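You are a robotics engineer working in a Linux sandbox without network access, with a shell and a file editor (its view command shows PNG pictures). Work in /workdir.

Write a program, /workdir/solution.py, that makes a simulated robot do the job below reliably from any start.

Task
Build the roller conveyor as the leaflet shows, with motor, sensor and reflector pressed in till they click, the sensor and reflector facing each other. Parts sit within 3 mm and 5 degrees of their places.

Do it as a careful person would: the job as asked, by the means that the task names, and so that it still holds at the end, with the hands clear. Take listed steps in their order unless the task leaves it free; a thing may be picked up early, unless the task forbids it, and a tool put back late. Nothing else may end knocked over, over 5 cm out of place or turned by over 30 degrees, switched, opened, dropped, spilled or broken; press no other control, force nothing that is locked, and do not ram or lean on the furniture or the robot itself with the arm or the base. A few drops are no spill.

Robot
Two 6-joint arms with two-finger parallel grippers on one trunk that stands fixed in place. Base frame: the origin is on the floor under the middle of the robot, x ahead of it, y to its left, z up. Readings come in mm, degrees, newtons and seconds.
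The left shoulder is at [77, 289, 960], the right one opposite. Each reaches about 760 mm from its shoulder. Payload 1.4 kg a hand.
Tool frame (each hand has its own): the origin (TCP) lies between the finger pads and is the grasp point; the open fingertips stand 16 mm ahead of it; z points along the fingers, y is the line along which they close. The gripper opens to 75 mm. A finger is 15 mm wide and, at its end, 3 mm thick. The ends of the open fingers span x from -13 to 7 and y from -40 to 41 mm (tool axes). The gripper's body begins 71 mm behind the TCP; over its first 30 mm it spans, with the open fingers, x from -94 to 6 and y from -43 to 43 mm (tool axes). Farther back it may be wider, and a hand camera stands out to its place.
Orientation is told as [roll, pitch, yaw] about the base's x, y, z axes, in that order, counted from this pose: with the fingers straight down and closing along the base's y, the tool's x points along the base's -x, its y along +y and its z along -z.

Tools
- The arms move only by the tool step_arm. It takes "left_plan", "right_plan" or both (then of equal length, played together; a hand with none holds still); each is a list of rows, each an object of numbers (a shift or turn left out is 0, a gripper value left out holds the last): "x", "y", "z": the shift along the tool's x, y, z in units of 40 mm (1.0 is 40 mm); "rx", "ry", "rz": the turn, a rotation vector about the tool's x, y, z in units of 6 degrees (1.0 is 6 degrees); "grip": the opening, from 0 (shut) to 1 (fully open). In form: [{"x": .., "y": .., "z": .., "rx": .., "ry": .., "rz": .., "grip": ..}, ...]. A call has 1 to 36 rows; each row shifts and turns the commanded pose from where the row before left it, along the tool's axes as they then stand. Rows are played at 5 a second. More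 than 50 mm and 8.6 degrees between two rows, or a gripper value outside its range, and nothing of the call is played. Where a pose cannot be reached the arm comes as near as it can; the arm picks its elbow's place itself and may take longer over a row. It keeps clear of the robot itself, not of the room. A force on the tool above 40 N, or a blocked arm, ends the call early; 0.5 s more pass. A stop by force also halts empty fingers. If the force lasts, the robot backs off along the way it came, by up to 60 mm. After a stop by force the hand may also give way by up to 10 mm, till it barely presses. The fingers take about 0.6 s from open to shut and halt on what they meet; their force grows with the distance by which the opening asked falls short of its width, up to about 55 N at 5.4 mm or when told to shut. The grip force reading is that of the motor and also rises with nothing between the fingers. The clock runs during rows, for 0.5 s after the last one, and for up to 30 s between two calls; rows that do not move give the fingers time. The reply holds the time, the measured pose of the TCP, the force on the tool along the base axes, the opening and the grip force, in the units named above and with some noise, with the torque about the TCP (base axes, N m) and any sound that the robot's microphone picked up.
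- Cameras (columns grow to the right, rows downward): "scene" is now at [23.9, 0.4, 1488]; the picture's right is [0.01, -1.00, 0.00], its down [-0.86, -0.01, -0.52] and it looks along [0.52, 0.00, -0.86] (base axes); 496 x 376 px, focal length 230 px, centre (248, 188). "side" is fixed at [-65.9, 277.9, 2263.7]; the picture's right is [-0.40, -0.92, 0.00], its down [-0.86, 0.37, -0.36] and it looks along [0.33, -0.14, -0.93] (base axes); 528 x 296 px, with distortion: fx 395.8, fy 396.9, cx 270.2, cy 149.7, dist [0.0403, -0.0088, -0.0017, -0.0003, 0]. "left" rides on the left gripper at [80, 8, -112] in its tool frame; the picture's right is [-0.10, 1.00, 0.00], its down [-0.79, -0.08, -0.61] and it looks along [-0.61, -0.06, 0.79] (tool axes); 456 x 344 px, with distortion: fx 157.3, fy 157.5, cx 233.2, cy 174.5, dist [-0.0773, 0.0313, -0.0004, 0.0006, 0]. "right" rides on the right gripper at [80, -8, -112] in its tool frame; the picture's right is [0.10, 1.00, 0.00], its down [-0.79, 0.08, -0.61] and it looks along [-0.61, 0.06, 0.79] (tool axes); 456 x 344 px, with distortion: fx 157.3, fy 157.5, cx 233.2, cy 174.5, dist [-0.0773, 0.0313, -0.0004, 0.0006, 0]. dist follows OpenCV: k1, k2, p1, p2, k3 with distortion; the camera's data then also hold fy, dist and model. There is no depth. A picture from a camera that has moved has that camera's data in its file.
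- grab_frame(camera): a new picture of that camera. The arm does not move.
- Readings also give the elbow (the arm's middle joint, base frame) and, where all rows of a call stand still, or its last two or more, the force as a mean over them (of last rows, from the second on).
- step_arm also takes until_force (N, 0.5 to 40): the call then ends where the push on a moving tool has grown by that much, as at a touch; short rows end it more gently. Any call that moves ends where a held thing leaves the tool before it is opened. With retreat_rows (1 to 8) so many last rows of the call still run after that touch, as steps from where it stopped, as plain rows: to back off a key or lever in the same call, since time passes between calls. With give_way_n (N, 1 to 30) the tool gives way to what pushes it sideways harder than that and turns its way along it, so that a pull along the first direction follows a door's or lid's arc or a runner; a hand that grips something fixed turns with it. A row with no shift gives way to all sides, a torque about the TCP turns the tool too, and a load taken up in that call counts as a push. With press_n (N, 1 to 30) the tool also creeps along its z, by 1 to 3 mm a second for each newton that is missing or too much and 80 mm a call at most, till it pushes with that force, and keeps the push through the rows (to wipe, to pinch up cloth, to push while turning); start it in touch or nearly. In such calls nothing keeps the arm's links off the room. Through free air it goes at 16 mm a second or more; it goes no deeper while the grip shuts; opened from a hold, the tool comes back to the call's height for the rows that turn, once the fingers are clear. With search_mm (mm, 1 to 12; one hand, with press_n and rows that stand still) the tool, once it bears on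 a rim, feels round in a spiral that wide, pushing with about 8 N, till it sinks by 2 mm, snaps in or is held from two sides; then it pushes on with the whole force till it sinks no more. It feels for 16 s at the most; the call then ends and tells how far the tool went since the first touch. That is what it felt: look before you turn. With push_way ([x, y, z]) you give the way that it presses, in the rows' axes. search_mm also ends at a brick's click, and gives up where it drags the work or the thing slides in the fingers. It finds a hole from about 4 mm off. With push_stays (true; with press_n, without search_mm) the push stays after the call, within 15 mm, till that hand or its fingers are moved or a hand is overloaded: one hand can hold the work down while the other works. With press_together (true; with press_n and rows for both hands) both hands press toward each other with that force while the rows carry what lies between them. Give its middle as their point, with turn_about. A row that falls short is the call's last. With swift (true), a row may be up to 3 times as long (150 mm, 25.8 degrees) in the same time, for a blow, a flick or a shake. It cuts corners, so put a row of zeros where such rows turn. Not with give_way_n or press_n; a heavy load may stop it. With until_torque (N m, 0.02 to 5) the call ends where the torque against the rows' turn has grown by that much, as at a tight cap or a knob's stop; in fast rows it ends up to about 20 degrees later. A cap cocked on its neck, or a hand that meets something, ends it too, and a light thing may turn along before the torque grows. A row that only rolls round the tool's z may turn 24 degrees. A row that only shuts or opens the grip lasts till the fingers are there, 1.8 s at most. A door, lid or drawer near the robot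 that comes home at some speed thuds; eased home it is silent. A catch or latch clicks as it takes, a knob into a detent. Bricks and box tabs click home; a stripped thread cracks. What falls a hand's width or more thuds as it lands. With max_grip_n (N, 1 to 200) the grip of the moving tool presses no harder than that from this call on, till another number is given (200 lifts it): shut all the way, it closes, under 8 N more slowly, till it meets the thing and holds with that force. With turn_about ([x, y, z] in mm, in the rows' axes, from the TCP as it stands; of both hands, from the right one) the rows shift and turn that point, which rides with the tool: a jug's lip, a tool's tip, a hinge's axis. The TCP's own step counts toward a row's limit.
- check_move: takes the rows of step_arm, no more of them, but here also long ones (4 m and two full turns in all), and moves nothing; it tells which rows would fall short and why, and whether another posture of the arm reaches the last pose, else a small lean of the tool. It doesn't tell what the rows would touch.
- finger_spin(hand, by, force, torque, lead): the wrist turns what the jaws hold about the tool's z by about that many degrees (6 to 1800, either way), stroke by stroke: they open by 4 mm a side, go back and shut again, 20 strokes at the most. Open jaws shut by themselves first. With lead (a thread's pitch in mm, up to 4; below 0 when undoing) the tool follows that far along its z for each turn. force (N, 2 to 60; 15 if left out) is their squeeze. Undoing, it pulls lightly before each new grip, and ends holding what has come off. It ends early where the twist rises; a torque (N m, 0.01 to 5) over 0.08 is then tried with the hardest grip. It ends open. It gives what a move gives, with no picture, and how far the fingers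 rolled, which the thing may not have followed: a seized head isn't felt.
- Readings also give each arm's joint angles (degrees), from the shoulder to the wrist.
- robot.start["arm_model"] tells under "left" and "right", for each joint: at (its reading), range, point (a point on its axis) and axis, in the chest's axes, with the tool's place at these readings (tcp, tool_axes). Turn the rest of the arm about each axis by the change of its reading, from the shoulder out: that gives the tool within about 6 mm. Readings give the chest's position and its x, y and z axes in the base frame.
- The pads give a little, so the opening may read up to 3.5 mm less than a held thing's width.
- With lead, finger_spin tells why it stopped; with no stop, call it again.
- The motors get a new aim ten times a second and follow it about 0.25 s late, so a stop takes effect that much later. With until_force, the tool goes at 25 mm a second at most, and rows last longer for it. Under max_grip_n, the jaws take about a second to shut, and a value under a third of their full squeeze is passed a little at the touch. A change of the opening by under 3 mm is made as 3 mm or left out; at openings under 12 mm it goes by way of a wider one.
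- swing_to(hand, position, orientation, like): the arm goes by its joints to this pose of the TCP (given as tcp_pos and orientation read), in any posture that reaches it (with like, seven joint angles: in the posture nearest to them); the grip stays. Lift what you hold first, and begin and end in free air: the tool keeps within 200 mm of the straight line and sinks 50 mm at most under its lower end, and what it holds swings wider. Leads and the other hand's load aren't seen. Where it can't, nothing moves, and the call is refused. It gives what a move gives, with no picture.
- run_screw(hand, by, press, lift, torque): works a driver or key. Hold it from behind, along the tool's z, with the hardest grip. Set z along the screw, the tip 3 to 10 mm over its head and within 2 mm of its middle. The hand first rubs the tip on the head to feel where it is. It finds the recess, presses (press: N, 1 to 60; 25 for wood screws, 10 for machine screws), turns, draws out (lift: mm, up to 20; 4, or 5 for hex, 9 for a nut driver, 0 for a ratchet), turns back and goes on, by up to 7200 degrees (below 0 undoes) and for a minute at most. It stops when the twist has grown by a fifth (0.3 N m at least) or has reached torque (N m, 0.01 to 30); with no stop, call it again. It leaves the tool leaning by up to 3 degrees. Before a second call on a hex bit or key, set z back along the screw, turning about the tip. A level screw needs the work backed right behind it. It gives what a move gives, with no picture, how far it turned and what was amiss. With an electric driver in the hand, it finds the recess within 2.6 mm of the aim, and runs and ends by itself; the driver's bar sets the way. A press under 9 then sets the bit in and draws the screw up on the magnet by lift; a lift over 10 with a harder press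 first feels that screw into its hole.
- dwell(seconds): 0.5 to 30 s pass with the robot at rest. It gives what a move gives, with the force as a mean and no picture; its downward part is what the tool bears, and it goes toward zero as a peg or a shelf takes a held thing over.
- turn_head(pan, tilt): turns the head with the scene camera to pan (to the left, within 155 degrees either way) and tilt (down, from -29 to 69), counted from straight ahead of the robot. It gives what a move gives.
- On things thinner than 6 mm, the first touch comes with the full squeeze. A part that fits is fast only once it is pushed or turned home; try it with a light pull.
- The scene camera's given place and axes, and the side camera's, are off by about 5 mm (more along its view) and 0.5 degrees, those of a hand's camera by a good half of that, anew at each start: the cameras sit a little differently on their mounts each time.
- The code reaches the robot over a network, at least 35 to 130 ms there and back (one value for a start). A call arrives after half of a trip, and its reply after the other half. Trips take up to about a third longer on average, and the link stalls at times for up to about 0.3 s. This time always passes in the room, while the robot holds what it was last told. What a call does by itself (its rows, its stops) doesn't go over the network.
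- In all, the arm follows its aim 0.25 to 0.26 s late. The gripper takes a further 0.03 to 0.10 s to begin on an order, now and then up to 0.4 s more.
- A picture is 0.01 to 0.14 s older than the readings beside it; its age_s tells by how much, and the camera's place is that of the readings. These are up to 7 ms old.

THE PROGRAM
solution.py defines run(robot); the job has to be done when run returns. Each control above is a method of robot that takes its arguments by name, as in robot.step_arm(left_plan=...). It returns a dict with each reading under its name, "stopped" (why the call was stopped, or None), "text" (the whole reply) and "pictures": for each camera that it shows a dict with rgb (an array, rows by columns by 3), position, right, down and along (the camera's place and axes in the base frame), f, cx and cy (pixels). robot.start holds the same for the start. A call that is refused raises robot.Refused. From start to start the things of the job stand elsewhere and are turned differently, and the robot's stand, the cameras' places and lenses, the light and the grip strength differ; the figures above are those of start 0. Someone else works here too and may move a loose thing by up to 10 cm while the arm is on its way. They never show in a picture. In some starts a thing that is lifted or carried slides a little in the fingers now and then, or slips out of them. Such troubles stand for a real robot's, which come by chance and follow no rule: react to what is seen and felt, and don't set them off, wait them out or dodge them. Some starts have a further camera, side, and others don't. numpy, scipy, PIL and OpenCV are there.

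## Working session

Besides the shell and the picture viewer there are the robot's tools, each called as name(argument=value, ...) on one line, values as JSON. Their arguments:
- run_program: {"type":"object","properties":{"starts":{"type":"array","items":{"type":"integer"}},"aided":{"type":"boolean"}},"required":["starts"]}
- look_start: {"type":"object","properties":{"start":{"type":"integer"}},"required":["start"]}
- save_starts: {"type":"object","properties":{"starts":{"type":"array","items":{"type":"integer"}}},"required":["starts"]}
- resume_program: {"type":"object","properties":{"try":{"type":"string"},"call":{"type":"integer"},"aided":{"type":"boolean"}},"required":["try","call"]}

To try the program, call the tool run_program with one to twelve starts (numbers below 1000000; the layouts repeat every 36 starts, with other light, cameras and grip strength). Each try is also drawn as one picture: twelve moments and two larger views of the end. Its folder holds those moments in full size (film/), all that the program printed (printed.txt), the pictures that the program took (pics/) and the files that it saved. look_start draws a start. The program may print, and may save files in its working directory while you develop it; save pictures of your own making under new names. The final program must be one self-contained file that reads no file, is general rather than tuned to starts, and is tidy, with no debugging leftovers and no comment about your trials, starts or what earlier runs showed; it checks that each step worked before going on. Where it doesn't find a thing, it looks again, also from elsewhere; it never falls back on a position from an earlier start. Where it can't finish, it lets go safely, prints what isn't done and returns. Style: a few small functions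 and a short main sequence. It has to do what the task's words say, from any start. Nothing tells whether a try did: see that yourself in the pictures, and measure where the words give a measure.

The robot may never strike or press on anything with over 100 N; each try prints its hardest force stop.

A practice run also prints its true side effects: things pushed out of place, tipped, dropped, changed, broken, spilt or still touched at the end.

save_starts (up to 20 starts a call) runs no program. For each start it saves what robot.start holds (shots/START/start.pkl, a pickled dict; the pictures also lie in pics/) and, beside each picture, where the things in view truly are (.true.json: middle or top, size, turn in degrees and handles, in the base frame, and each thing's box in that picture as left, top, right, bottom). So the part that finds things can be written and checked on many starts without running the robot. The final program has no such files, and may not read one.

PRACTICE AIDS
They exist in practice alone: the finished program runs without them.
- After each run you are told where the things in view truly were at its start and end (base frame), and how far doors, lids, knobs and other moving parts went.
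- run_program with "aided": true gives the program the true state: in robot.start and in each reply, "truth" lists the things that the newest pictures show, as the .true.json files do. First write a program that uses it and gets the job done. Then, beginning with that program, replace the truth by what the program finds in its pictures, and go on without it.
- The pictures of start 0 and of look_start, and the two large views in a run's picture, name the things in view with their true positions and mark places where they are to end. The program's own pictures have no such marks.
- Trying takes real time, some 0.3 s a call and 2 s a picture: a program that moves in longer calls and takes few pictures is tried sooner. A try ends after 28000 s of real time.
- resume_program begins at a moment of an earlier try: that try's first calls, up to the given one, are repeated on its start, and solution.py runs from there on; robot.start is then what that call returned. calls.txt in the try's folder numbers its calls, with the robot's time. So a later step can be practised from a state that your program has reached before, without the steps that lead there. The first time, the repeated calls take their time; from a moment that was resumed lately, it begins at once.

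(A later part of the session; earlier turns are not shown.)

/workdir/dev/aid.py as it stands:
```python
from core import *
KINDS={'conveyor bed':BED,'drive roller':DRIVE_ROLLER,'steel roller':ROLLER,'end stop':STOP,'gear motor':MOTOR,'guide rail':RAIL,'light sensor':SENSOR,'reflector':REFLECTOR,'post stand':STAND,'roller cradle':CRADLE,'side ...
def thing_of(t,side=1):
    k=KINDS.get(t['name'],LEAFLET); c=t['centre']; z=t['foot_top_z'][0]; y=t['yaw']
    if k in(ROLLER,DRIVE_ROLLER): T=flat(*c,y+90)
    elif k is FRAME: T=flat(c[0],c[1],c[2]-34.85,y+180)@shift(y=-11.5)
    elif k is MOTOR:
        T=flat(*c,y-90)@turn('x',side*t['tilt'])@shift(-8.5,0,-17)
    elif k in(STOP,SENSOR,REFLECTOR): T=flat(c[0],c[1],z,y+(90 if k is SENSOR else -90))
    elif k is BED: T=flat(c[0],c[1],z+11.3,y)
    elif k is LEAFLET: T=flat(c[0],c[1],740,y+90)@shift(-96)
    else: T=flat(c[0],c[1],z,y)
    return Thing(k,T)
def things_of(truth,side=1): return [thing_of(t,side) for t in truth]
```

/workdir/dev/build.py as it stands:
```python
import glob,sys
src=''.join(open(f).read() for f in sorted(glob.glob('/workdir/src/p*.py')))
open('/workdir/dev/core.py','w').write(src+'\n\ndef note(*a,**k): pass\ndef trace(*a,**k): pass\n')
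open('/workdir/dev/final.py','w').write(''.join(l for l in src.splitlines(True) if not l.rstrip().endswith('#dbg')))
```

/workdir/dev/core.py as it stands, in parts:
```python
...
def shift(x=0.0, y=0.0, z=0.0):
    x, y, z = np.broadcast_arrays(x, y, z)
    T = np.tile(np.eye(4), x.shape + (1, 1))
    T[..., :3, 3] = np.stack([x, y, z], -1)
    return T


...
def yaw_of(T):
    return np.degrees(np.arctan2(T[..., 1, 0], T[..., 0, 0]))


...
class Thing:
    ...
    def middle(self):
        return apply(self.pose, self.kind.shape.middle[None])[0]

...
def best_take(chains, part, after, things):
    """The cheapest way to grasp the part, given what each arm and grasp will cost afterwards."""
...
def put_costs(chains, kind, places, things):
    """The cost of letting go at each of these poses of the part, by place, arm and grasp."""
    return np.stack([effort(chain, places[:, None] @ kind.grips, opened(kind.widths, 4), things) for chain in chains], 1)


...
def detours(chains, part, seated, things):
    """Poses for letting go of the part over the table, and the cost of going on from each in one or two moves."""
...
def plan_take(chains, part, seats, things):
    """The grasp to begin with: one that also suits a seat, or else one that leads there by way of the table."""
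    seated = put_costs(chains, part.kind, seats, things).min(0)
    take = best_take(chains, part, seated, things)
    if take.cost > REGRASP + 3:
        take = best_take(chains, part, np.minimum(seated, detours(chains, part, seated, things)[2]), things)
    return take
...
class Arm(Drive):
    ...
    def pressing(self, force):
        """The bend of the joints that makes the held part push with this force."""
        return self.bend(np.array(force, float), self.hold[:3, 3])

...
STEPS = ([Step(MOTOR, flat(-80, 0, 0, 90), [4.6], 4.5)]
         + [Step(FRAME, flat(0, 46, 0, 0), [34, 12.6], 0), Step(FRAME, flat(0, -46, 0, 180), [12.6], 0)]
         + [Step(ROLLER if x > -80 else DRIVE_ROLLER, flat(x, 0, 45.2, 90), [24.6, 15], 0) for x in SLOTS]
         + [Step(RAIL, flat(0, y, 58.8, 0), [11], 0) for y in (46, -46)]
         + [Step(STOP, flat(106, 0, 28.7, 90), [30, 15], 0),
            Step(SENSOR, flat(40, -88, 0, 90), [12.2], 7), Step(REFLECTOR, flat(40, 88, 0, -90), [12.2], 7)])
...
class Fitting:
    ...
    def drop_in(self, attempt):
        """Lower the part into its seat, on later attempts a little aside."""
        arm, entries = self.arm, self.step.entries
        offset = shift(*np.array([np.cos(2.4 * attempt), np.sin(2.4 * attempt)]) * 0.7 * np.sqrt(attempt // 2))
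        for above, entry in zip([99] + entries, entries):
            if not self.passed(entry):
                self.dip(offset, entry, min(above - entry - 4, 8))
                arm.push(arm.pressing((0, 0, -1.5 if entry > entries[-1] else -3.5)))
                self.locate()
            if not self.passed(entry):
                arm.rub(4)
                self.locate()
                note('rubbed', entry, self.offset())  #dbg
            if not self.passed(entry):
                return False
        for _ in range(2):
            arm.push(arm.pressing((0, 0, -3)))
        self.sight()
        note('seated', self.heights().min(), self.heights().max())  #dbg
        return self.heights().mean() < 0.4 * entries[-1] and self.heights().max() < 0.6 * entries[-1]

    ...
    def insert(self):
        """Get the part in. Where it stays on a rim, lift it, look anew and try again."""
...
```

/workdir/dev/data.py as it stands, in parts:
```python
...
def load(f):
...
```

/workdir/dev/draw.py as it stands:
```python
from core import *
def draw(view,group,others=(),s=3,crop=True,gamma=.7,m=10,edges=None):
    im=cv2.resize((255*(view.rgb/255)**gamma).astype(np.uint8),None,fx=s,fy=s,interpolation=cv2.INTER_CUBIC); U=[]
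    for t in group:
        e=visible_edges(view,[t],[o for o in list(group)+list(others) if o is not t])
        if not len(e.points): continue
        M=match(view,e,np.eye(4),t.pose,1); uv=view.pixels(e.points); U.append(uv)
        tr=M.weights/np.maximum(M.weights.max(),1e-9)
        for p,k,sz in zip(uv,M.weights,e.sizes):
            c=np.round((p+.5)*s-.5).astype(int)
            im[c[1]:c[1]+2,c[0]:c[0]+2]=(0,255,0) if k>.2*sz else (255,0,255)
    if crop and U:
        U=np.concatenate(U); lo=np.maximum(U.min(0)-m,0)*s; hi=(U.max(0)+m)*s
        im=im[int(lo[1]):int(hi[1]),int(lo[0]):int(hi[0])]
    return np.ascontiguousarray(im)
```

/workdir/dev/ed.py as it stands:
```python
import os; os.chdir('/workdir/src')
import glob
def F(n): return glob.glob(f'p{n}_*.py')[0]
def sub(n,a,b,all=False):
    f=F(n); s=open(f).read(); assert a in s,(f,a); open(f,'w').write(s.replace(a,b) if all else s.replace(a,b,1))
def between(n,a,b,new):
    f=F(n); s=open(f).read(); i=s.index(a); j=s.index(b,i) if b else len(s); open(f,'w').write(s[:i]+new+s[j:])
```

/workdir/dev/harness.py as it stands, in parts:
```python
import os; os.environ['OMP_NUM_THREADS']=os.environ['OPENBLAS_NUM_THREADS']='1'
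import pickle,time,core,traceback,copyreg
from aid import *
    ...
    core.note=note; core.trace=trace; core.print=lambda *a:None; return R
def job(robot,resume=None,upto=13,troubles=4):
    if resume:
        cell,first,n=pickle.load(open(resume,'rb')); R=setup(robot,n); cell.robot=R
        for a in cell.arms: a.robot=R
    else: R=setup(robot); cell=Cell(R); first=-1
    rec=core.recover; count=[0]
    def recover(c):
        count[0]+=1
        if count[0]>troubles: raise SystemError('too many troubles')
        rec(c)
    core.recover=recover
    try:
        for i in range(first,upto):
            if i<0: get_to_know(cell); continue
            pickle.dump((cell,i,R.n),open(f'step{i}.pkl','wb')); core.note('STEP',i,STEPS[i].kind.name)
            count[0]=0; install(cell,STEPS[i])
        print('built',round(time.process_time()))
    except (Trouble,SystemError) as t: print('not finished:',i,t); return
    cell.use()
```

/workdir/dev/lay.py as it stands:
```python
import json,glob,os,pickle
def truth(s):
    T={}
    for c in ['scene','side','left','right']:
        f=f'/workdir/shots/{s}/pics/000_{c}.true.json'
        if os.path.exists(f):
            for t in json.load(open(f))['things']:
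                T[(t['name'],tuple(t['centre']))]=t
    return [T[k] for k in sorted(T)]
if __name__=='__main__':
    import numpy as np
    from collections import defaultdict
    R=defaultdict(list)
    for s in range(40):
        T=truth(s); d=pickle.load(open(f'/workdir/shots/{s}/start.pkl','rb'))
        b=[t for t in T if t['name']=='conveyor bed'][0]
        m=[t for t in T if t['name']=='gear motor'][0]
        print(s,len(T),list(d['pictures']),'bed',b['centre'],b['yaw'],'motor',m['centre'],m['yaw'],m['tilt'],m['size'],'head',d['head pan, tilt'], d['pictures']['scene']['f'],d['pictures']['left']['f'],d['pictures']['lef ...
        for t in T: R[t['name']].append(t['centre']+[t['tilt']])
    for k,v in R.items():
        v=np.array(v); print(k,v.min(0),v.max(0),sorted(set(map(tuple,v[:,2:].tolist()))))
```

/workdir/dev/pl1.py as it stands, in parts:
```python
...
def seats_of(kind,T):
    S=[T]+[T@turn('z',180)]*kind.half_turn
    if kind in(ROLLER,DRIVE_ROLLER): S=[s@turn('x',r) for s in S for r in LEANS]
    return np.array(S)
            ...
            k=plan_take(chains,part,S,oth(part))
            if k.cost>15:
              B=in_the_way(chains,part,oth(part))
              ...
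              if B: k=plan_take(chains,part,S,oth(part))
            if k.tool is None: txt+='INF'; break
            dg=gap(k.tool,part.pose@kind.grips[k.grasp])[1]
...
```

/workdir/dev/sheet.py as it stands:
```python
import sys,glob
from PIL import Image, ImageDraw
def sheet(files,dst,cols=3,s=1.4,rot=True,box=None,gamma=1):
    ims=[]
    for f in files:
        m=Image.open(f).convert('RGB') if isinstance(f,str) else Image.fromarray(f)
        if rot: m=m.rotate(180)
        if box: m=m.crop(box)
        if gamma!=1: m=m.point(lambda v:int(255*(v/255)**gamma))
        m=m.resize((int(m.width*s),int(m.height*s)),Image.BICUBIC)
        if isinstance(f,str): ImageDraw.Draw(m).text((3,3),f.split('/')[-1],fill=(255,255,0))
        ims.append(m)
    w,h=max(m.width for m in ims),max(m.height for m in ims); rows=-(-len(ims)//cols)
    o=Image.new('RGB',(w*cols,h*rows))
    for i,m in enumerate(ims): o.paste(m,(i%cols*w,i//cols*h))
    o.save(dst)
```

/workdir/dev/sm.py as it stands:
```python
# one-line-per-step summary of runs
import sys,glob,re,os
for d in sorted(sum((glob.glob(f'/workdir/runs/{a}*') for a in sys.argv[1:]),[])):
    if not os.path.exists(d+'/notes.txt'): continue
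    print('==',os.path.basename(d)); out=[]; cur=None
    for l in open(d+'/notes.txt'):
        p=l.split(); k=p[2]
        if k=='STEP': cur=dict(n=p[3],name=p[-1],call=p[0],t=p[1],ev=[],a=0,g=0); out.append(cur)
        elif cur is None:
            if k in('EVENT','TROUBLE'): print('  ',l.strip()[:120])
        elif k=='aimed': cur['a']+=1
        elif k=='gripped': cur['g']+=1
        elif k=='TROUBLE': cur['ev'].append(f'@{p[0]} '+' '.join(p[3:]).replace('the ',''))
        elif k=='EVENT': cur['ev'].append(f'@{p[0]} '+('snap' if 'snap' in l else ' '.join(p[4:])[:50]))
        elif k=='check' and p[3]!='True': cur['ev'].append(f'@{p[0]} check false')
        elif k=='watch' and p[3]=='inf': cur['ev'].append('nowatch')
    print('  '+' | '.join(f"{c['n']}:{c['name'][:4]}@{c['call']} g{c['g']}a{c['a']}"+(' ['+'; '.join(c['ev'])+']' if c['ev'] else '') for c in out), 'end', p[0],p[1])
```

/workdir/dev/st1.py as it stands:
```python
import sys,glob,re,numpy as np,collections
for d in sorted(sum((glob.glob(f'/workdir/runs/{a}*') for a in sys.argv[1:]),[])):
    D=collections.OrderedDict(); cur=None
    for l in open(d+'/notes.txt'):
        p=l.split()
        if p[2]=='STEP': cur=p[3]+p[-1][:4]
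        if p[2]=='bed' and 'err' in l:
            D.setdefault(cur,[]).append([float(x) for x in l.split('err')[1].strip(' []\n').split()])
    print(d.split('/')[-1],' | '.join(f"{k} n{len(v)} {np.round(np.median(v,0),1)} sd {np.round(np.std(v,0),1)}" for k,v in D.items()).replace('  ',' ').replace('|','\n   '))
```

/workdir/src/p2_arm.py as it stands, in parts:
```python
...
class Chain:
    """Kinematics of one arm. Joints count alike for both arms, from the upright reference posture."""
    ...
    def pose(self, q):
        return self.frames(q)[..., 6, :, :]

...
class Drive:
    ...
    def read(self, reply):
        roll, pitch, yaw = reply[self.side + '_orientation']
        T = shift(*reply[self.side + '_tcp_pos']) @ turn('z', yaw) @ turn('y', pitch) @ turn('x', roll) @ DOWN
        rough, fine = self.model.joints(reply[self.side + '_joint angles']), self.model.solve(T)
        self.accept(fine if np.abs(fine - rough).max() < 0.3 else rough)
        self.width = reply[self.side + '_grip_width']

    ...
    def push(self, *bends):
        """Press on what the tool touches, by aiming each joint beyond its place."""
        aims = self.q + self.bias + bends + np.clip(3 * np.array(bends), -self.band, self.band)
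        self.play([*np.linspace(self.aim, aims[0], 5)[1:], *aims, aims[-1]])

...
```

```bash
cd /workdir/dev; cat > /tmp/e2.py <<'E'
import sys; sys.path.insert(0,'/workdir/dev')
from ed import *
sub(9,"                arm.push(arm.pressing((0, 0, -1.5 if entry > entries[-1] else -3.5)))\n","")
E
python /tmp/e2.py; python build.py
python - <<'E'
s=open('/workdir/dev/harness.py').read()
s=s.replace("def job(robot,resume=None,upto=13,troubles=4):","def job(robot,resume=None,upto=13,troubles=4,skip=()):")
s=s.replace("            pickle.dump((cell,i,R.n)","            if i in skip: continue\n            pickle.dump((cell,i,R.n)")
s=s.replace("import pickle,time,core","START=int(os.getcwd().split('start')[-1].split('_')[0]) if 'start' in os.getcwd() else -1\nimport pickle,time,core")
open('/workdir/dev/harness.py','w').write(s)
E
cat > ../solution.py <<'E'
import sys; sys.path.insert(0,'/workdir/dev')
from harness import job,START
def run(robot): job(robot,troubles=2,skip=range(11) if START in(1,2) else ())
E
sed -i 's/k=plan_take(chains,part,S,oth(part))\n            if k.cost>15/X/' pl1.py; python - <<'E'
s=open('/workdir/dev/pl1.py').read()
i=s.index("            if k.cost>15:"); j=s.index("            if k.tool is None")
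s=s[:i]+s[j:]
s=s.replace("ORDER=[","ORDER=[(s.kind,s.seat) for s in STEPS] #")
open('/workdir/dev/pl1.py','w').write(s)
E
(OMP_NUM_THREADS=1 timeout 280 python pl1.py 0 1 2 3 4 5 6 7 8 > /tmp/a.txt 2>&1 &  OMP_NUM_THREADS=1 timeout 280 python pl1.py 9 10 11 12 13 14 15 16 17 > /tmp/b.txt 2>&1; wait); cat /tmp/a.txt /tmp/b.txt
```

```text
0 [445.  -1.] -85 R15^15L0 L1 L3^10 R1 R1 R1 R5 R5 L2 L1 R0 R1 R3 20s
1 [348.  99.] 172 R20L10L0 L0 L7L0 R4 R1 R1 R1 R15^10R1 L1 L1 R0 L4 R2 45s
2 [425.  52.] -99 R18L10L0 L0 L7L0 R4 L1 R1 R3 R4 L1 L1 R1 R1 R3 29s
3 [438.  58.] -89 L12L0 L0 L10^25 R4 L1 R1 R1 R1 L1 L1 R1 R1 R3 16s
4 [512. 184.] -95 R18L10L0 L1 L5^10 R8L1 L1 L4 R5 R4 L2 L2 R3 R3 L12^6L1 28s
5 [372.  32.] 168 R20^15R1 L0 L4^15 R1 R1 R1 R1 R4 L1 L1 R0 R4 R2 18s
6 [377. 101.] -92 L14^15L2 L0 L0 L1 R1 R3 R4 L5^10 L1 L2 R0 R1 R2 16s
7 [468. 194.] -2 L10L0 L0 L13L0 L1 L1 R2 R13^10L1 R25^45 L1 L1 L21^20 R2 L9L0 30s
8 [431. 117.] 92 R11^15 L1 L0 R4 R1 L1 R1 L5 L1 L1 INF L9L0 R9R1 15s
9 [405. 108.] -82 R18R10L0 L0 L2^10 R5^10 L1 R1 R4 R4 L1 L17^30 R0 R0 R2 31s
10 [403. 130.] -9 R13R7 L3 L0 R4 R1 L1 R5 R8L1 L1 L1 R7^18 R1 L4 26s
11 [432. 131.] -175 R12L1 L1 L4 R6 R1 R1 R1 R1 L1 L1 R0 R9L0 R2 19s
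12 [489.  67.] -85 R22L9 L1 L4^20 R4 L1 R1 R5 R5 L2 L1 R0 R1 R5 16s
13 [274. 180.] -93 L16L10L0 L0 L7L0 R2 R1 R4^10 R8R1 R14R1 L1 L1 R0 R1 R1 43s
14 [515.  98.] -92 R22^30L1 L1 L4 L1 L1 L1 R1 R4 L4 L1 R1 R1 R12R4 16s
15 [494. -32.] 98 R18R12R1 L1 L2 R18^32 R1 R1 R4 R4 R1 L4 R1 R9L2 R2 26s
16 [385.  33.] 178 R15R0 L0 L7L0 R3 R1 R1 R1 R5 L1 L1 R4^18 R6 R2 18s
17 [454. 113.] -167 INF L0 L4^10 L1 R1 R4 R5 R15^32 L1 L1 R0 L3 R2 16s
```

```bash
cd /workdir/dev; cat > pl2.py <<'E'
from pl1 import *
for s,kind in ((8,STOP),(17,MOTOR)):
    d=pickle.load(open(f'../shots/{s}/start.pkl','rb')); chains=[Chain(d,h) for h in('left','right')]
    th=things_of(truth(s),1-2*(s%2)); bed=[t for t in th if t.kind is BED][0]; th.append(Thing(MOUNT,shift(0,0,820)))
    for t in th: print(t.kind.name,t.middle.round(),round(yaw_of(t.pose)),end='; ')
    part=[t for t in th if t.kind is kind][0]; oth=[t for t in th if t is not part]
    print(); print('take',best_take(chains,part,np.zeros((2,len(kind.grips))),oth).cost, 'free',best_take(chains,part,np.zeros((2,len(kind.grips))),[]).cost)
    for b in oth:
        c=best_take(chains,part,np.zeros((2,len(kind.grips))),[t for t in oth if t is not b]).cost
        if norm(b.middle-part.middle)<200: print('  without',b.kind.name,c)
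E
python pl2.py; python -c "
import sys; sys.path.insert(0,'/workdir/dev')
from sheet import sheet
from PIL import Image; import numpy as np,glob
sheet([np.array(Image.open(glob.glob(f'/workdir/shots/{s}/pics/*scene.png')[0]).convert('RGB'))[60:300,100:420] for s in (8,17)],'/workdir/view/a.png',2,3,False)"
```

```text
bed [431. 117. 754.] 92; drive roller [ 377. -215.  759.] 11; end stop [ 635. -282.  770.] -170; motor [ 270. -223.  754.] 37; guide rail [257. 407. 748.] 95; guide rail [356. 455. 748.] -78; sensor [520. -82. 800.] -23; stand [ 507. -111.  744.] -113; reflector [ 494. -141.  800.] 157; cradle [ 368. -170.  744.] -79; side frame [452. 419. 775.] 93; side frame [529. 452. 775.] 95; steel roller [ 252. -107.  751.] -113; steel roller [ 360. -128.  759.] 11; steel roller [ 373. -411.  751.] -20; steel roller [ 588. -406.  751.] -159; mount [  0.   0. 855.] 0; 
take 0.753268661215182 free 0.753268661215182
  without steel roller 0.753268661215182
bed [454. 113. 754.] -167; drive roller [ 296. -162.  751.] 66; end stop [ 575. -364.  770.] 175; motor [ 585. -107.  754.] -171; guide rail [362. 455. 748.] -96; guide rail [449. 422. 748.] -97; sensor [516. -81. 800.] 1; stand [ 516. -113.  744.] -89; reflector [ 517. -146.  800.] -179; cradle [ 410. -158.  744.] -93; side frame [520. 423. 775.] 94; side frame [607. 412. 775.] 97; steel roller [ 405. -248.  759.] -3; steel roller [415. -72. 759.] -3; steel roller [ 427. -472.  751.] 95; steel roller [ 708. -277.  751.] -81; mount [  0.   0. 855.] 0; 
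take 14.262568674063807 free 0.7551538585081577
  without sensor 4.916328808788535
  without stand 14.262568674063807
  without reflector 4.833472953918701
  without cradle 14.262568674063807
  without steel roller 14.262568674063807
```

View /workdir/view/a.png

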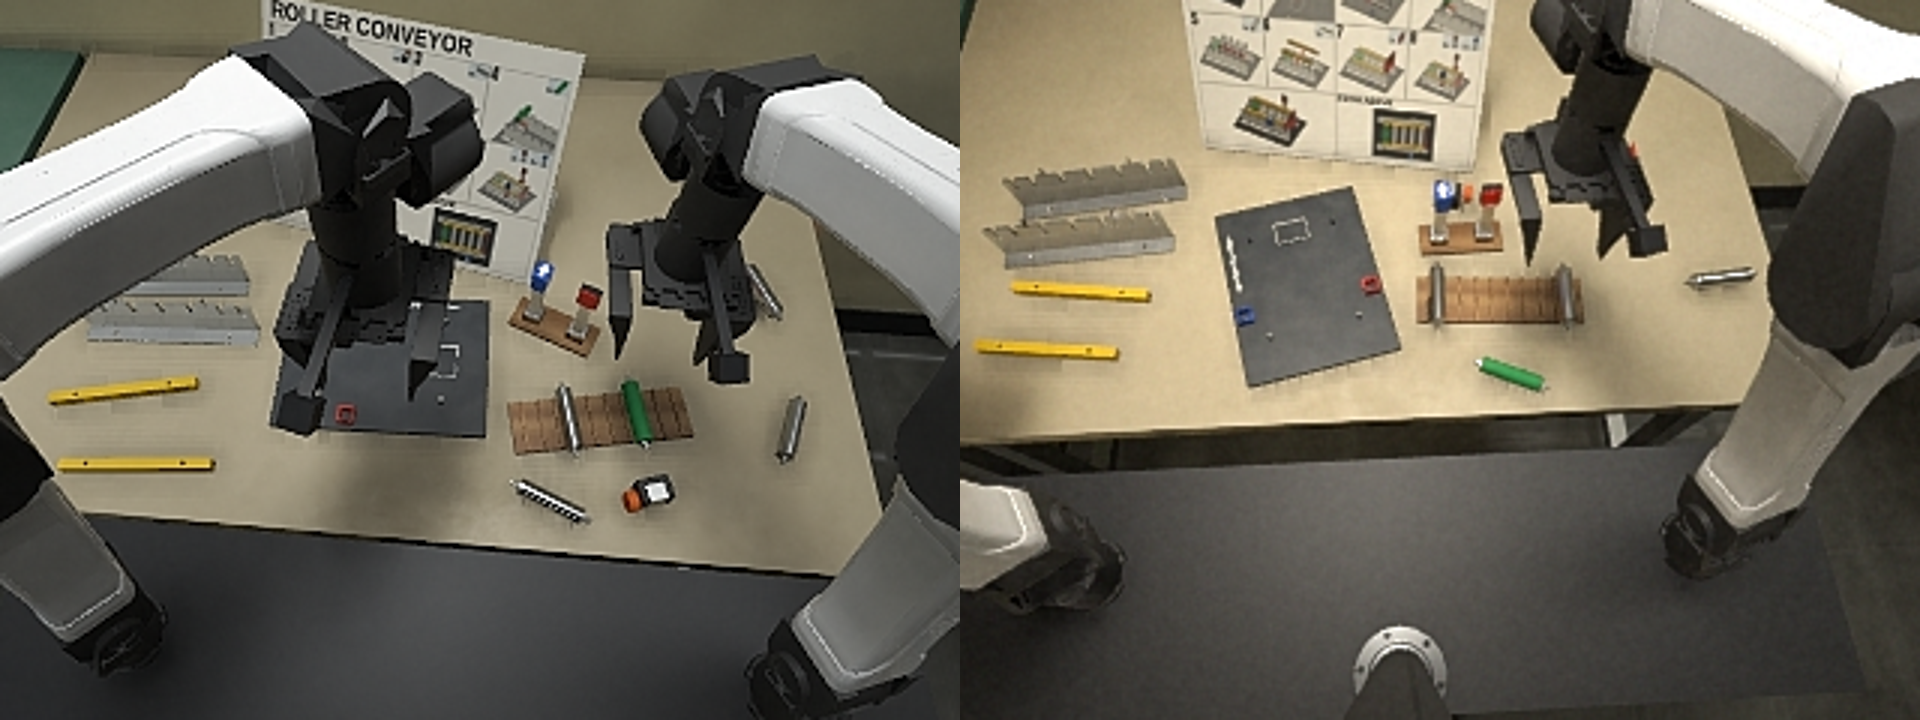

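```bash
cd /workdir/dev; cat > pl2.py <<'E'
from pl1 import *
for s,kind in ((8,STOP),(17,MOTOR)):
    d=pickle.load(open(f'../shots/{s}/start.pkl','rb')); chains=[Chain(d,h) for h in('left','right')]
    th=things_of(truth(s),1-2*(s%2)); bed=[t for t in th if t.kind is BED][0]; th.append(Thing(MOUNT,shift(0,0,820)))
    print([t.pose[:2,3] for t in th if t.kind is LEAFLET])
    part=[t for t in th if t.kind is kind][0]
    for st in STEPS:
        if st.kind is kind: break
        t=[t for t in th if t.kind is st.kind and not t.fitted][0]; t.fitted=True; t.pose=bed.pose@st.seat
    oth=[t for t in th if t is not part]; S=seats_of(kind,bed.pose@st.seat)
    seated=put_costs(chains,kind,S,oth).min(0); print(seated.min(1), best_take(chains,part,0*np.nan_to_num(seated),oth)[:3])
    D=detours(chains,part,seated,oth); print(len(D[0]),D[1].min(),D[2].min(1))
    print(plan_take(chains,part,S,oth)[:3])
import sys; sys.path.insert(0,'.')
cell=pickle.load(open('../runs/015_start17/log.pkl','rb')) if 0 else None
E
python pl2.py; cat lay.py
```

```text
[]
[0.00479706        inf] (np.float64(0.753268661215182), 1, np.int64(13))
72 6.007587352436513 [6.00901503        inf]
(inf, 0, 0)
[]
[0.03320753 0.02152965] (np.float64(14.262568674063807), 1, np.int64(134))
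720 6.196701468040755 [6.19673872 6.20562784]
(np.float64(31.169205118057413), 1, np.int64(134))
import json,glob,os,pickle
def truth(s):
    T={}
    for c in ['scene','side','left','right']:
        f=f'/workdir/shots/{s}/pics/000_{c}.true.json'
        if os.path.exists(f):
            for t in json.load(open(f))['things']:
                T[(t['name'],tuple(t['centre']))]=t
    return [T[k] for k in sorted(T)]
if __name__=='__main__':
    import numpy as np
    from collections import defaultdict
    R=defaultdict(list)
    for s in range(40):
        T=truth(s); d=pickle.load(open(f'/workdir/shots/{s}/start.pkl','rb'))
        b=[t for t in T if t['name']=='conveyor bed'][0]
        m=[t for t in T if t['name']=='gear motor'][0]
        print(s,len(T),list(d['pictures']),'bed',b['centre'],b['yaw'],'motor',m['centre'],m['yaw'],m['tilt'],m['size'],'head',d['head pan, tilt'], d['pictures']['scene']['f'],d['pictures']['left']['f'],d['pictures']['left']['rgb'].shape,d['pictures']['scene']['rgb'].shape,d['chest position'])
        for t in T: R[t['name']].append(t['centre']+[t['tilt']])
    for k,v in R.items():
        v=np.array(v); print(k,v.min(0),v.max(0),sorted(set(map(tuple,v[:,2:].tolist()))))
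```

run_program(starts=[14,3,7,0,1,2], aided=true)

```text
start 14: the program ran to its end; ended at 370 s after 155 calls; force stops 0; side effects: conv side0 is still touched; picture: runs/023_start14/film.png
truly, at the start (base frame, mm): conveyor bed middle [515.0, 98.0, 752.0], turned -92.0 degrees; side frame middle [455.0, 451.0, 775.0], turned -108.0 degrees; guide rail middle [359.0, 254.0, 748.0], turned -91.0 degrees; side frame middle [725.0, 411.0, 775.0], turned -17.0 degrees; guide rail middle [296.0, 242.0, 748.0], turned 84.0 degrees; drive roller middle [292.0, -74.0, 751.0], turned 158.0 degrees; steel roller middle [396.0, -413.0, 751.0], turned -56.0 degrees; steel roller middle [327.0, 57.0, 751.0], turned -13.0 degrees; steel roller middle [420.0, -146.0, 759.0], turned -79.0 degrees; steel roller middle [312.0, -194.0, 751.0], turned 24.0 degrees; end stop middle [608.0, -381.0, 770.0], turned -77.0 degrees; gear motor middle [726.0, -323.0, 754.0], turned -48.0 degrees; light sensor middle [546.0, -202.0, 800.0], turned -90.0 degrees; reflector middle [546.0, -267.0, 800.0], turned -90.0 degrees; roller cradle middle [428.0, -188.0, 746.0], turned -79.0 degrees; post stand middle [546.0, -234.0, 749.0], turned -90.0 degrees
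truly, at the end (base frame, mm): conveyor bed middle [515.0, 98.0, 752.0], turned -92.0 degrees; side frame middle [560.0, 100.0, 841.0], turned 88.0 degrees; guide rail middle [359.0, 254.0, 748.0], turned -91.0 degrees; side frame middle [725.0, 411.0, 775.0], turned -17.0 degrees; guide rail middle [296.0, 242.0, 748.0], turned 84.0 degrees; drive roller middle [292.0, -74.0, 751.0], turned 158.0 degrees; steel roller middle [396.0, -413.0, 751.0], turned -56.0 degrees; steel roller middle [327.0, 57.0, 751.0], turned -13.0 degrees; steel roller middle [420.0, -146.0, 759.0], turned -79.0 degrees; steel roller middle [312.0, -194.0, 751.0], turned 24.0 degrees; end stop middle [608.0, -381.0, 770.0], turned -77.0 degrees; gear motor middle [525.0, 178.0, 768.0], turned -91.0 degrees; light sensor middle [546.0, -202.0, 800.0], turned -90.0 degrees; reflector middle [546.0, -267.0, 800.0], turned -90.0 degrees; conveyor leaflet middle [768.0, -28.0, 873.0], turned -99.0 degrees; roller cradle middle [428.0, -188.0, 746.0], turned -79.0 degrees
not finished: 1 too many troubles

start 3: the program ran to its end; ended at 1103 s after 625 calls; force stops 0; side effects: none; picture: runs/023_start3/film.png
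truly, at the start (base frame, mm): conveyor bed middle [438.0, 58.0, 752.0], turned -89.0 degrees; side frame middle [426.0, 386.0, 775.0], turned -93.0 degrees; guide rail middle [464.0, 234.0, 748.0], turned 3.0 degrees; side frame middle [695.0, 440.0, 775.0], turned 142.0 degrees; guide rail middle [294.0, 328.0, 748.0], turned -66.0 degrees; drive roller middle [378.0, -270.0, 759.0], turned -88.0 degrees; steel roller middle [335.0, -402.0, 751.0], turned -70.0 degrees; steel roller middle [266.0, 169.0, 751.0], turned -140.0 degrees; steel roller middle [276.0, -167.0, 751.0], turned 162.0 degrees; steel roller middle [530.0, -447.0, 751.0], turned -131.0 degrees; end stop middle [623.0, -333.0, 770.0], turned -68.0 degrees; gear motor middle [282.0, -24.0, 754.0], turned -11.0 degrees; light sensor middle [526.0, -222.0, 800.0], turned -95.0 degrees; reflector middle [519.0, -287.0, 800.0], turned -95.0 degrees; roller cradle middle [377.0, -224.0, 746.0], turned -88.0 degrees; post stand middle [522.0, -255.0, 749.0], turned -95.0 degrees
truly, at the end (base frame, mm): conveyor bed middle [438.0, 58.0, 752.0], turned -89.0 degrees; side frame middle [496.0, 59.0, 786.0], turned 91.0 degrees; guide rail middle [391.0, 56.0, 817.0], turned -89.0 degrees; side frame middle [380.0, 56.0, 786.0], turned -89.0 degrees; guide rail middle [484.0, 58.0, 817.0], turned -89.0 degrees; drive roller middle [435.0, 138.0, 796.0], turned -88.0 degrees; steel roller middle [438.0, 18.0, 796.0], turned -88.0 degrees; steel roller middle [436.0, 98.0, 796.0], turned -88.0 degrees; steel roller middle [437.0, 58.0, 796.0], turned 92.0 degrees; steel roller middle [442.0, -22.0, 796.0], turned -88.0 degrees; end stop middle [439.0, -49.0, 807.0], turned -88.0 degrees; gear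 motor middle [444.0, 138.0, 768.0], turned -89.0 degrees; light sensor middle [352.0, 16.0, 803.0], turned -89.0 degrees; reflector middle [527.0, 20.0, 803.0], turned -88.0 degrees; roller cradle middle [377.0, -224.0, 746.0], turned -88.0 degrees
built 76

start 7: the program ran to its end; ended at 621 s after 173 calls; force stops 0; side effects: conv motor on the floor; picture: runs/023_start7/film.png
truly, at the start (base frame, mm): conveyor bed middle [468.0, 194.0, 752.0], turned -2.0 degrees; side frame middle [499.0, 461.0, 775.0], turned -89.0 degrees; guide rail middle [412.0, 429.0, 748.0], turned 88.0 degrees; side frame middle [694.0, 501.0, 775.0], turned -176.0 degrees; guide rail middle [306.0, 535.0, 748.0], turned 100.0 degrees; drive roller middle [329.0, -168.0, 751.0], turned -4.0 degrees; steel roller middle [279.0, -96.0, 751.0], turned -7.0 degrees; steel roller middle [639.0, -360.0, 751.0], turned 25.0 degrees; steel roller middle [530.0, -338.0, 751.0], turned -139.0 degrees; steel roller middle [668.0, -237.0, 751.0], turned -161.0 degrees; end stop middle [544.0, -228.0, 770.0], turned -104.0 degrees; gear motor middle [351.0, 20.0, 754.0], turned 142.0 degrees; light sensor middle [575.0, -79.0, 800.0], turned -112.0 degrees; reflector middle [550.0, -139.0, 800.0], turned -112.0 degrees; roller cradle middle [415.0, -145.0, 746.0], turned -90.0 degrees
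truly, at the end (base frame, mm): conveyor bed middle [468.0, 194.0, 752.0], turned -2.0 degrees; side frame middle [499.0, 461.0, 775.0], turned -89.0 degrees; guide rail middle [412.0, 429.0, 748.0], turned 88.0 degrees; side frame middle [694.0, 501.0, 775.0], turned -176.0 degrees; guide rail middle [306.0, 535.0, 748.0], turned 100.0 degrees; drive roller middle [329.0, -168.0, 751.0], turned -4.0 degrees; steel roller middle [279.0, -96.0, 751.0], turned -7.0 degrees; steel roller middle [639.0, -360.0, 751.0], turned 25.0 degrees; steel roller middle [530.0, -338.0, 751.0], turned -139.0 degrees; steel roller middle [668.0, -237.0, 751.0], turned -161.0 degrees; end stop middle [544.0, -228.0, 770.0], turned -104.0 degrees; gear motor middle [-630.0, 332.0, 17.0], turned 92.0 degrees; light sensor middle [575.0, -79.0, 800.0], turned -112.0 degrees; reflector middle [550.0, -139.0, 800.0], turned -112.0 degrees
not finished: 0 too many troubles

start 0: the program ran to its end; ended at 1213 s after 667 calls; force stops 0; side effects: none; picture: runs/023_start0/film.png
truly, at the start (base frame, mm): conveyor bed middle [445.0, -1.0, 752.0], turned -85.0 degrees; side frame middle [452.0, 310.0, 775.0], turned -82.0 degrees; guide rail middle [287.0, 340.0, 748.0], turned 55.0 degrees; side frame middle [644.0, 374.0, 775.0], turned 116.0 degrees; guide rail middle [385.0, 346.0, 748.0], turned -90.0 degrees; drive roller middle [475.0, -486.0, 751.0], turned 98.0 degrees; steel roller middle [258.0, -290.0, 751.0], turned -180.0 degrees; steel roller middle [286.0, -128.0, 751.0], turned 167.0 degrees; steel roller middle [373.0, -249.0, 759.0], turned -90.0 degrees; steel roller middle [571.0, -265.0, 751.0], turned 166.0 degrees; end stop middle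 [385.0, -441.0, 770.0], turned -96.0 degrees; gear motor middle [641.0, -377.0, 754.0], turned -37.0 degrees; light sensor middle [493.0, -261.0, 800.0], turned -83.0 degrees; reflector middle [500.0, -325.0, 800.0], turned -83.0 degrees; roller cradle middle [373.0, -292.0, 746.0], turned -90.0 degrees; post stand middle [496.0, -293.0, 749.0], turned -83.0 degrees
truly, at the end (base frame, mm): conveyor bed middle [445.0, -1.0, 752.0], turned -85.0 degrees; side frame middle [502.0, 3.0, 786.0], turned 95.0 degrees; guide rail middle [491.0, 2.0, 817.0], turned -85.0 degrees; side frame middle [388.0, -6.0, 786.0], turned -85.0 degrees; guide rail middle [399.0, -6.0, 817.0], turned 95.0 degrees; drive roller middle [438.0, 78.0, 796.0], turned 95.0 degrees; steel roller middle [445.0, -2.0, 796.0], turned 95.0 degrees; steel roller middle [441.0, 39.0, 796.0], turned 94.0 degrees; steel roller middle [452.0, -81.0, 796.0], turned -85.0 degrees; steel roller middle [448.0, -42.0, 796.0], turned 95.0 degrees; end stop middle [454.0, -107.0, 807.0], turned -85.0 degrees; gear motor middle [446.0, 79.0, 768.0], turned -85.0 degrees; light sensor middle [362.0, -49.0, 803.0], turned -85.0 degrees; reflector middle [536.0, -34.0, 803.0], turned -85.0 degrees; roller cradle middle [373.0, -292.0, 746.0], turned -90.0 degrees
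built 96

start 1: the program ran to its end; ended at 380 s after 165 calls; force stops 0; side effects: none; picture: runs/023_start1/film.png
truly, at the start (base frame, mm): conveyor bed middle [348.0, 99.0, 752.0], turned 172.0 degrees; side frame middle [405.0, 369.0, 775.0], turned -85.0 degrees; guide rail middle [231.0, 402.0, 748.0], turned -79.0 degrees; side frame middle [592.0, 405.0, 775.0], turned 31.0 degrees; guide rail middle [284.0, 374.0, 748.0], turned -93.0 degrees; drive roller middle [296.0, -331.0, 759.0], turned -95.0 degrees; steel roller middle [478.0, -445.0, 751.0], turned -160.0 degrees; steel roller middle [352.0, -71.0, 751.0], turned -100.0 degrees; steel roller middle [191.0, -189.0, 751.0], turned 16.0 degrees; steel roller middle [420.0, -451.0, 751.0], turned -179.0 degrees; end stop middle [597.0, -336.0, 770.0], turned -125.0 degrees; gear motor middle [545.0, -232.0, 754.0], turned 54.0 degrees; light sensor middle [449.0, -193.0, 800.0], turned -104.0 degrees; reflector middle [433.0, -256.0, 800.0], turned -104.0 degrees; roller cradle middle [300.0, -286.0, 746.0], turned -95.0 degrees; post stand middle [440.0, -225.0, 749.0], turned -104.0 degrees
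truly, at the end (base frame, mm): conveyor bed middle [348.0, 99.0, 752.0], turned 172.0 degrees; side frame middle [405.0, 369.0, 775.0], turned -85.0 degrees; guide rail middle [231.0, 402.0, 748.0], turned -79.0 degrees; side frame middle [592.0, 405.0, 775.0], turned 31.0 degrees; guide rail middle [284.0, 374.0, 748.0], turned -93.0 degrees; drive roller middle [296.0, -331.0, 759.0], turned -95.0 degrees; steel roller middle [478.0, -445.0, 751.0], turned -160.0 degrees; steel roller middle [352.0, -71.0, 751.0], turned -100.0 degrees; steel roller middle [191.0, -189.0, 751.0], turned 16.0 degrees; steel roller middle [420.0, -451.0, 751.0], turned -179.0 degrees; end stop middle [597.0, -336.0, 770.0], turned -125.0 degrees; gear motor middle [545.0, -232.0, 754.0], turned 54.0 degrees; light sensor middle [320.0, 191.0, 803.0], turned 171.0 degrees; reflector middle [297.0, 17.0, 803.0], turned 172.0 degrees; roller cradle middle [300.0, -286.0, 746.0], turned -95.0 degrees
built 23

start 2: the program ran to its end; ended at 253 s after 114 calls; force stops 0; side effects: none; picture: runs/023_start2/film.png
truly, at the start (base frame, mm): conveyor bed middle [425.0, 52.0, 752.0], turned -99.0 degrees; side frame middle [446.0, 394.0, 775.0], turned -93.0 degrees; guide rail middle [257.0, 179.0, 748.0], turned 81.0 degrees; side frame middle [603.0, 424.0, 775.0], turned -131.0 degrees; guide rail middle [366.0, 363.0, 748.0], turned -74.0 degrees; drive roller middle [356.0, -333.0, 759.0], turned -100.0 degrees; steel roller middle [349.0, -377.0, 759.0], turned -100.0 degrees; steel roller middle [464.0, -518.0, 751.0], turned 53.0 degrees; steel roller middle [696.0, -230.0, 751.0], turned 82.0 degrees; steel roller middle [248.0, -112.0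, 751.0], turned 176.0 degrees; end stop middle [527.0, -410.0, 770.0], turned -93.0 degrees; gear motor middle [517.0, -178.0, 754.0], turned 115.0 degrees; light sensor middle [507.0, -267.0, 800.0], turned -92.0 degrees; reflector middle [504.0, -332.0, 800.0], turned -92.0 degrees; roller cradle middle [364.0, -289.0, 746.0], turned -100.0 degrees; post stand middle [505.0, -299.0, 749.0], turned -92.0 degrees
truly, at the end (base frame, mm): conveyor bed middle [425.0, 52.0, 752.0], turned -99.0 degrees; side frame middle [446.0, 394.0, 775.0], turned -93.0 degrees; guide rail middle [257.0, 179.0, 748.0], turned 81.0 degrees; side frame middle [603.0, 424.0, 775.0], turned -131.0 degrees; guide rail middle [366.0, 363.0, 748.0], turned -74.0 degrees; drive roller middle [356.0, -333.0, 759.0], turned -100.0 degrees; steel roller middle [349.0, -377.0, 759.0], turned -100.0 degrees; steel roller middle [464.0, -518.0, 751.0], turned 53.0 degrees; steel roller middle [696.0, -230.0, 751.0], turned 82.0 degrees; steel roller middle [248.0, -112.0, 751.0], turned 176.0 degrees; end stop middle [527.0, -410.0, 770.0], turned -93.0 degrees; gear motor middle [517.0, -178.0, 754.0], turned 115.0 degrees; light sensor middle [333.0, 26.0, 803.0], turned -99.0 degrees; reflector middle [506.0, -1.0, 803.0], turned -99.0 degrees; roller cradle middle [364.0, -289.0, 746.0], turned -100.0 degrees
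built 15
```

```bash
cd /workdir
python dev/sm.py 023 | cut -c1-1200; python dev/st1.py 023; cp -r src /tmp/src_023
```

```text
== 023_start0
  0:moto@49 g3a1 [@122 snap] | 1:fram@127 g1a2 | 2:fram@179 g1a2 | 3:roll@238 g1a2 | 4:roll@280 g2a2 [@293 [stopped in row 8 (right hand): the held thing lef; @293 right arm was held up] | 5:roll@338 g1a2 | 6:roll@375 g1a2 | 7:roll@420 g1a2 | 8:rail@458 g1a1 | 9:rail@497 g1a1 | 10:stop@535 g1a2 | 11:sens@591 g1a1 [@622 snap] | 12:refl@627 g1a1 [@660 snap] end 665 1199s
== 023_start1
  11:sens@58 g1a2 [@114 snap] | 12:refl@119 g1a1 [@156 snap] end 161 362s
== 023_start14
  0:moto@41 g3a1 [@117 snap] | 1:fram@122 g1a0 [@139 left arm does not reach; @147 left arm does not reach; @155 left arm does not reach] end 155 370s
== 023_start2
  11:sens@42 g1a1 [@70 snap] | 12:refl@75 g1a1 [@106 snap] end 111 238s
== 023_start3
  0:moto@47 g2a1 [@108 snap] | 1:fram@113 g1a2 | 2:fram@164 g1a1 | 3:roll@204 g1a2 | 4:roll@250 g1a2 | 5:roll@291 g1a2 | 6:roll@338 g1a1 | 7:roll@373 g1a4 | 8:rail@446 g1a1 | 9:rail@479 g1a1 | 10:stop@510 g1a2 | 11:sens@554 g1a1 [@581 snap] | 12:refl@586 g1a1 [@617 snap] end 622 1087s
== 023_start7
  0:moto@49 g1a0 [@73 [heard: thud, thud]; @76 something has been moved; @127 not found: motor; @173 not found: motor] end 173 621s
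023_start0 0moto n4 [0.2 0.3 0.9] sd [0.7 0.3 0.8] 
    1fram n15 [-0.1 0.5 0.7] sd [0.3 0.3 0.4] 
    2fram n16 [-1.5 0.2 1. ] sd [0.5 0.3 0.6] 
    3roll n9 [-0.2 -0.2 2.3] sd [0.3 0.5 0.4] 
    4roll n12 [ 0.1 -0.2 2. ] sd [0.3 0.3 0.3] 
    5roll n7 [-1.  1.2 0.5] sd [0.2 0.1 0.3] 
    6roll n9 [-0.9 0.5 0.6] sd [0.4 0.9 0.7] 
    7roll n8 [-1.8 0.3 1.2] sd [0.3 0.7 0.5] 
    8rail n8 [-1.  0.7 3.1] sd [0.3 0.3 1. ] 
    9rail n8 [ 0.4 1.1 -2.8] sd [0.4 1.9 2.8] 
    10stop n17 [-0.3 0.5 3.9] sd [0.2 0.4 0.7] 
    11sens n6 [-1.4 -0.6 3.2] sd [0.1 1. 1.4] 
    12refl n7 [-0.2 0.5 2.4] sd [0.2 0.9 1. ]
023_start1 11sens n14 [-0.1 2.6 4. ] sd [0.3 1.7 0.8] 
    12refl n8 [0.9 1.2 1.6] sd [0.8 0.3 1.9]
023_start14 0moto n5 [0.1 1.6 0.1] sd [0.3 1.1 1. ] 
    1fram n3 [0.6 0. 0.6] sd [1.3 0.1 0.2]
023_start2 11sens n5 [ 0.4 -1.5 2.2] sd [0.3 1.2 1.7] 
    12refl n6 [1. 0.2 2.8] sd [0.4 0.3 1.3]
023_start3 0moto n9 [-0.7 0.5 0.7] sd [0.3 0.6 1. ] 
    1fram n14 [-0.2 -0.1 0.3] sd [0.4 0.2 0.3] 
    2fram n8 [-0.6 -0.7 0.5] sd [0.4 0.2 0.2] 
    3roll n12 [-0.6 0.4 1. ] sd [0.5 0.4 0.5] 
    4roll n10 [0.4 0. 0.9] sd [0.4 0.1 0.5] 
    5roll n13 [0.1 0.2 0.2] sd [0.4 0.4 0.4] 
    6roll n6 [-1. -0.4 0.7] sd [0.3 0.9 0.9] 
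    7roll n22 [-1.7 -0.7 0.6] sd [0.5 0.3 0.5] 
    8rail n6 [-0.3 0.6 2.2] sd [0.7 0.3 0.6] 
    9rail n5 [-1.1 0.2 1.6] sd [0.3 0.4 1.1] 
    10stop n9 [-0.3 -0.4 2.6] sd [0.3 0.5 0.4] 
    11sens n3 [-1.6 -1.5 1.8] sd [0.2 1.3 1.8] 
    12refl n6 [ 0.7 -0.6 2.5] sd [0.2 1.5 1.1]
023_start7 
```

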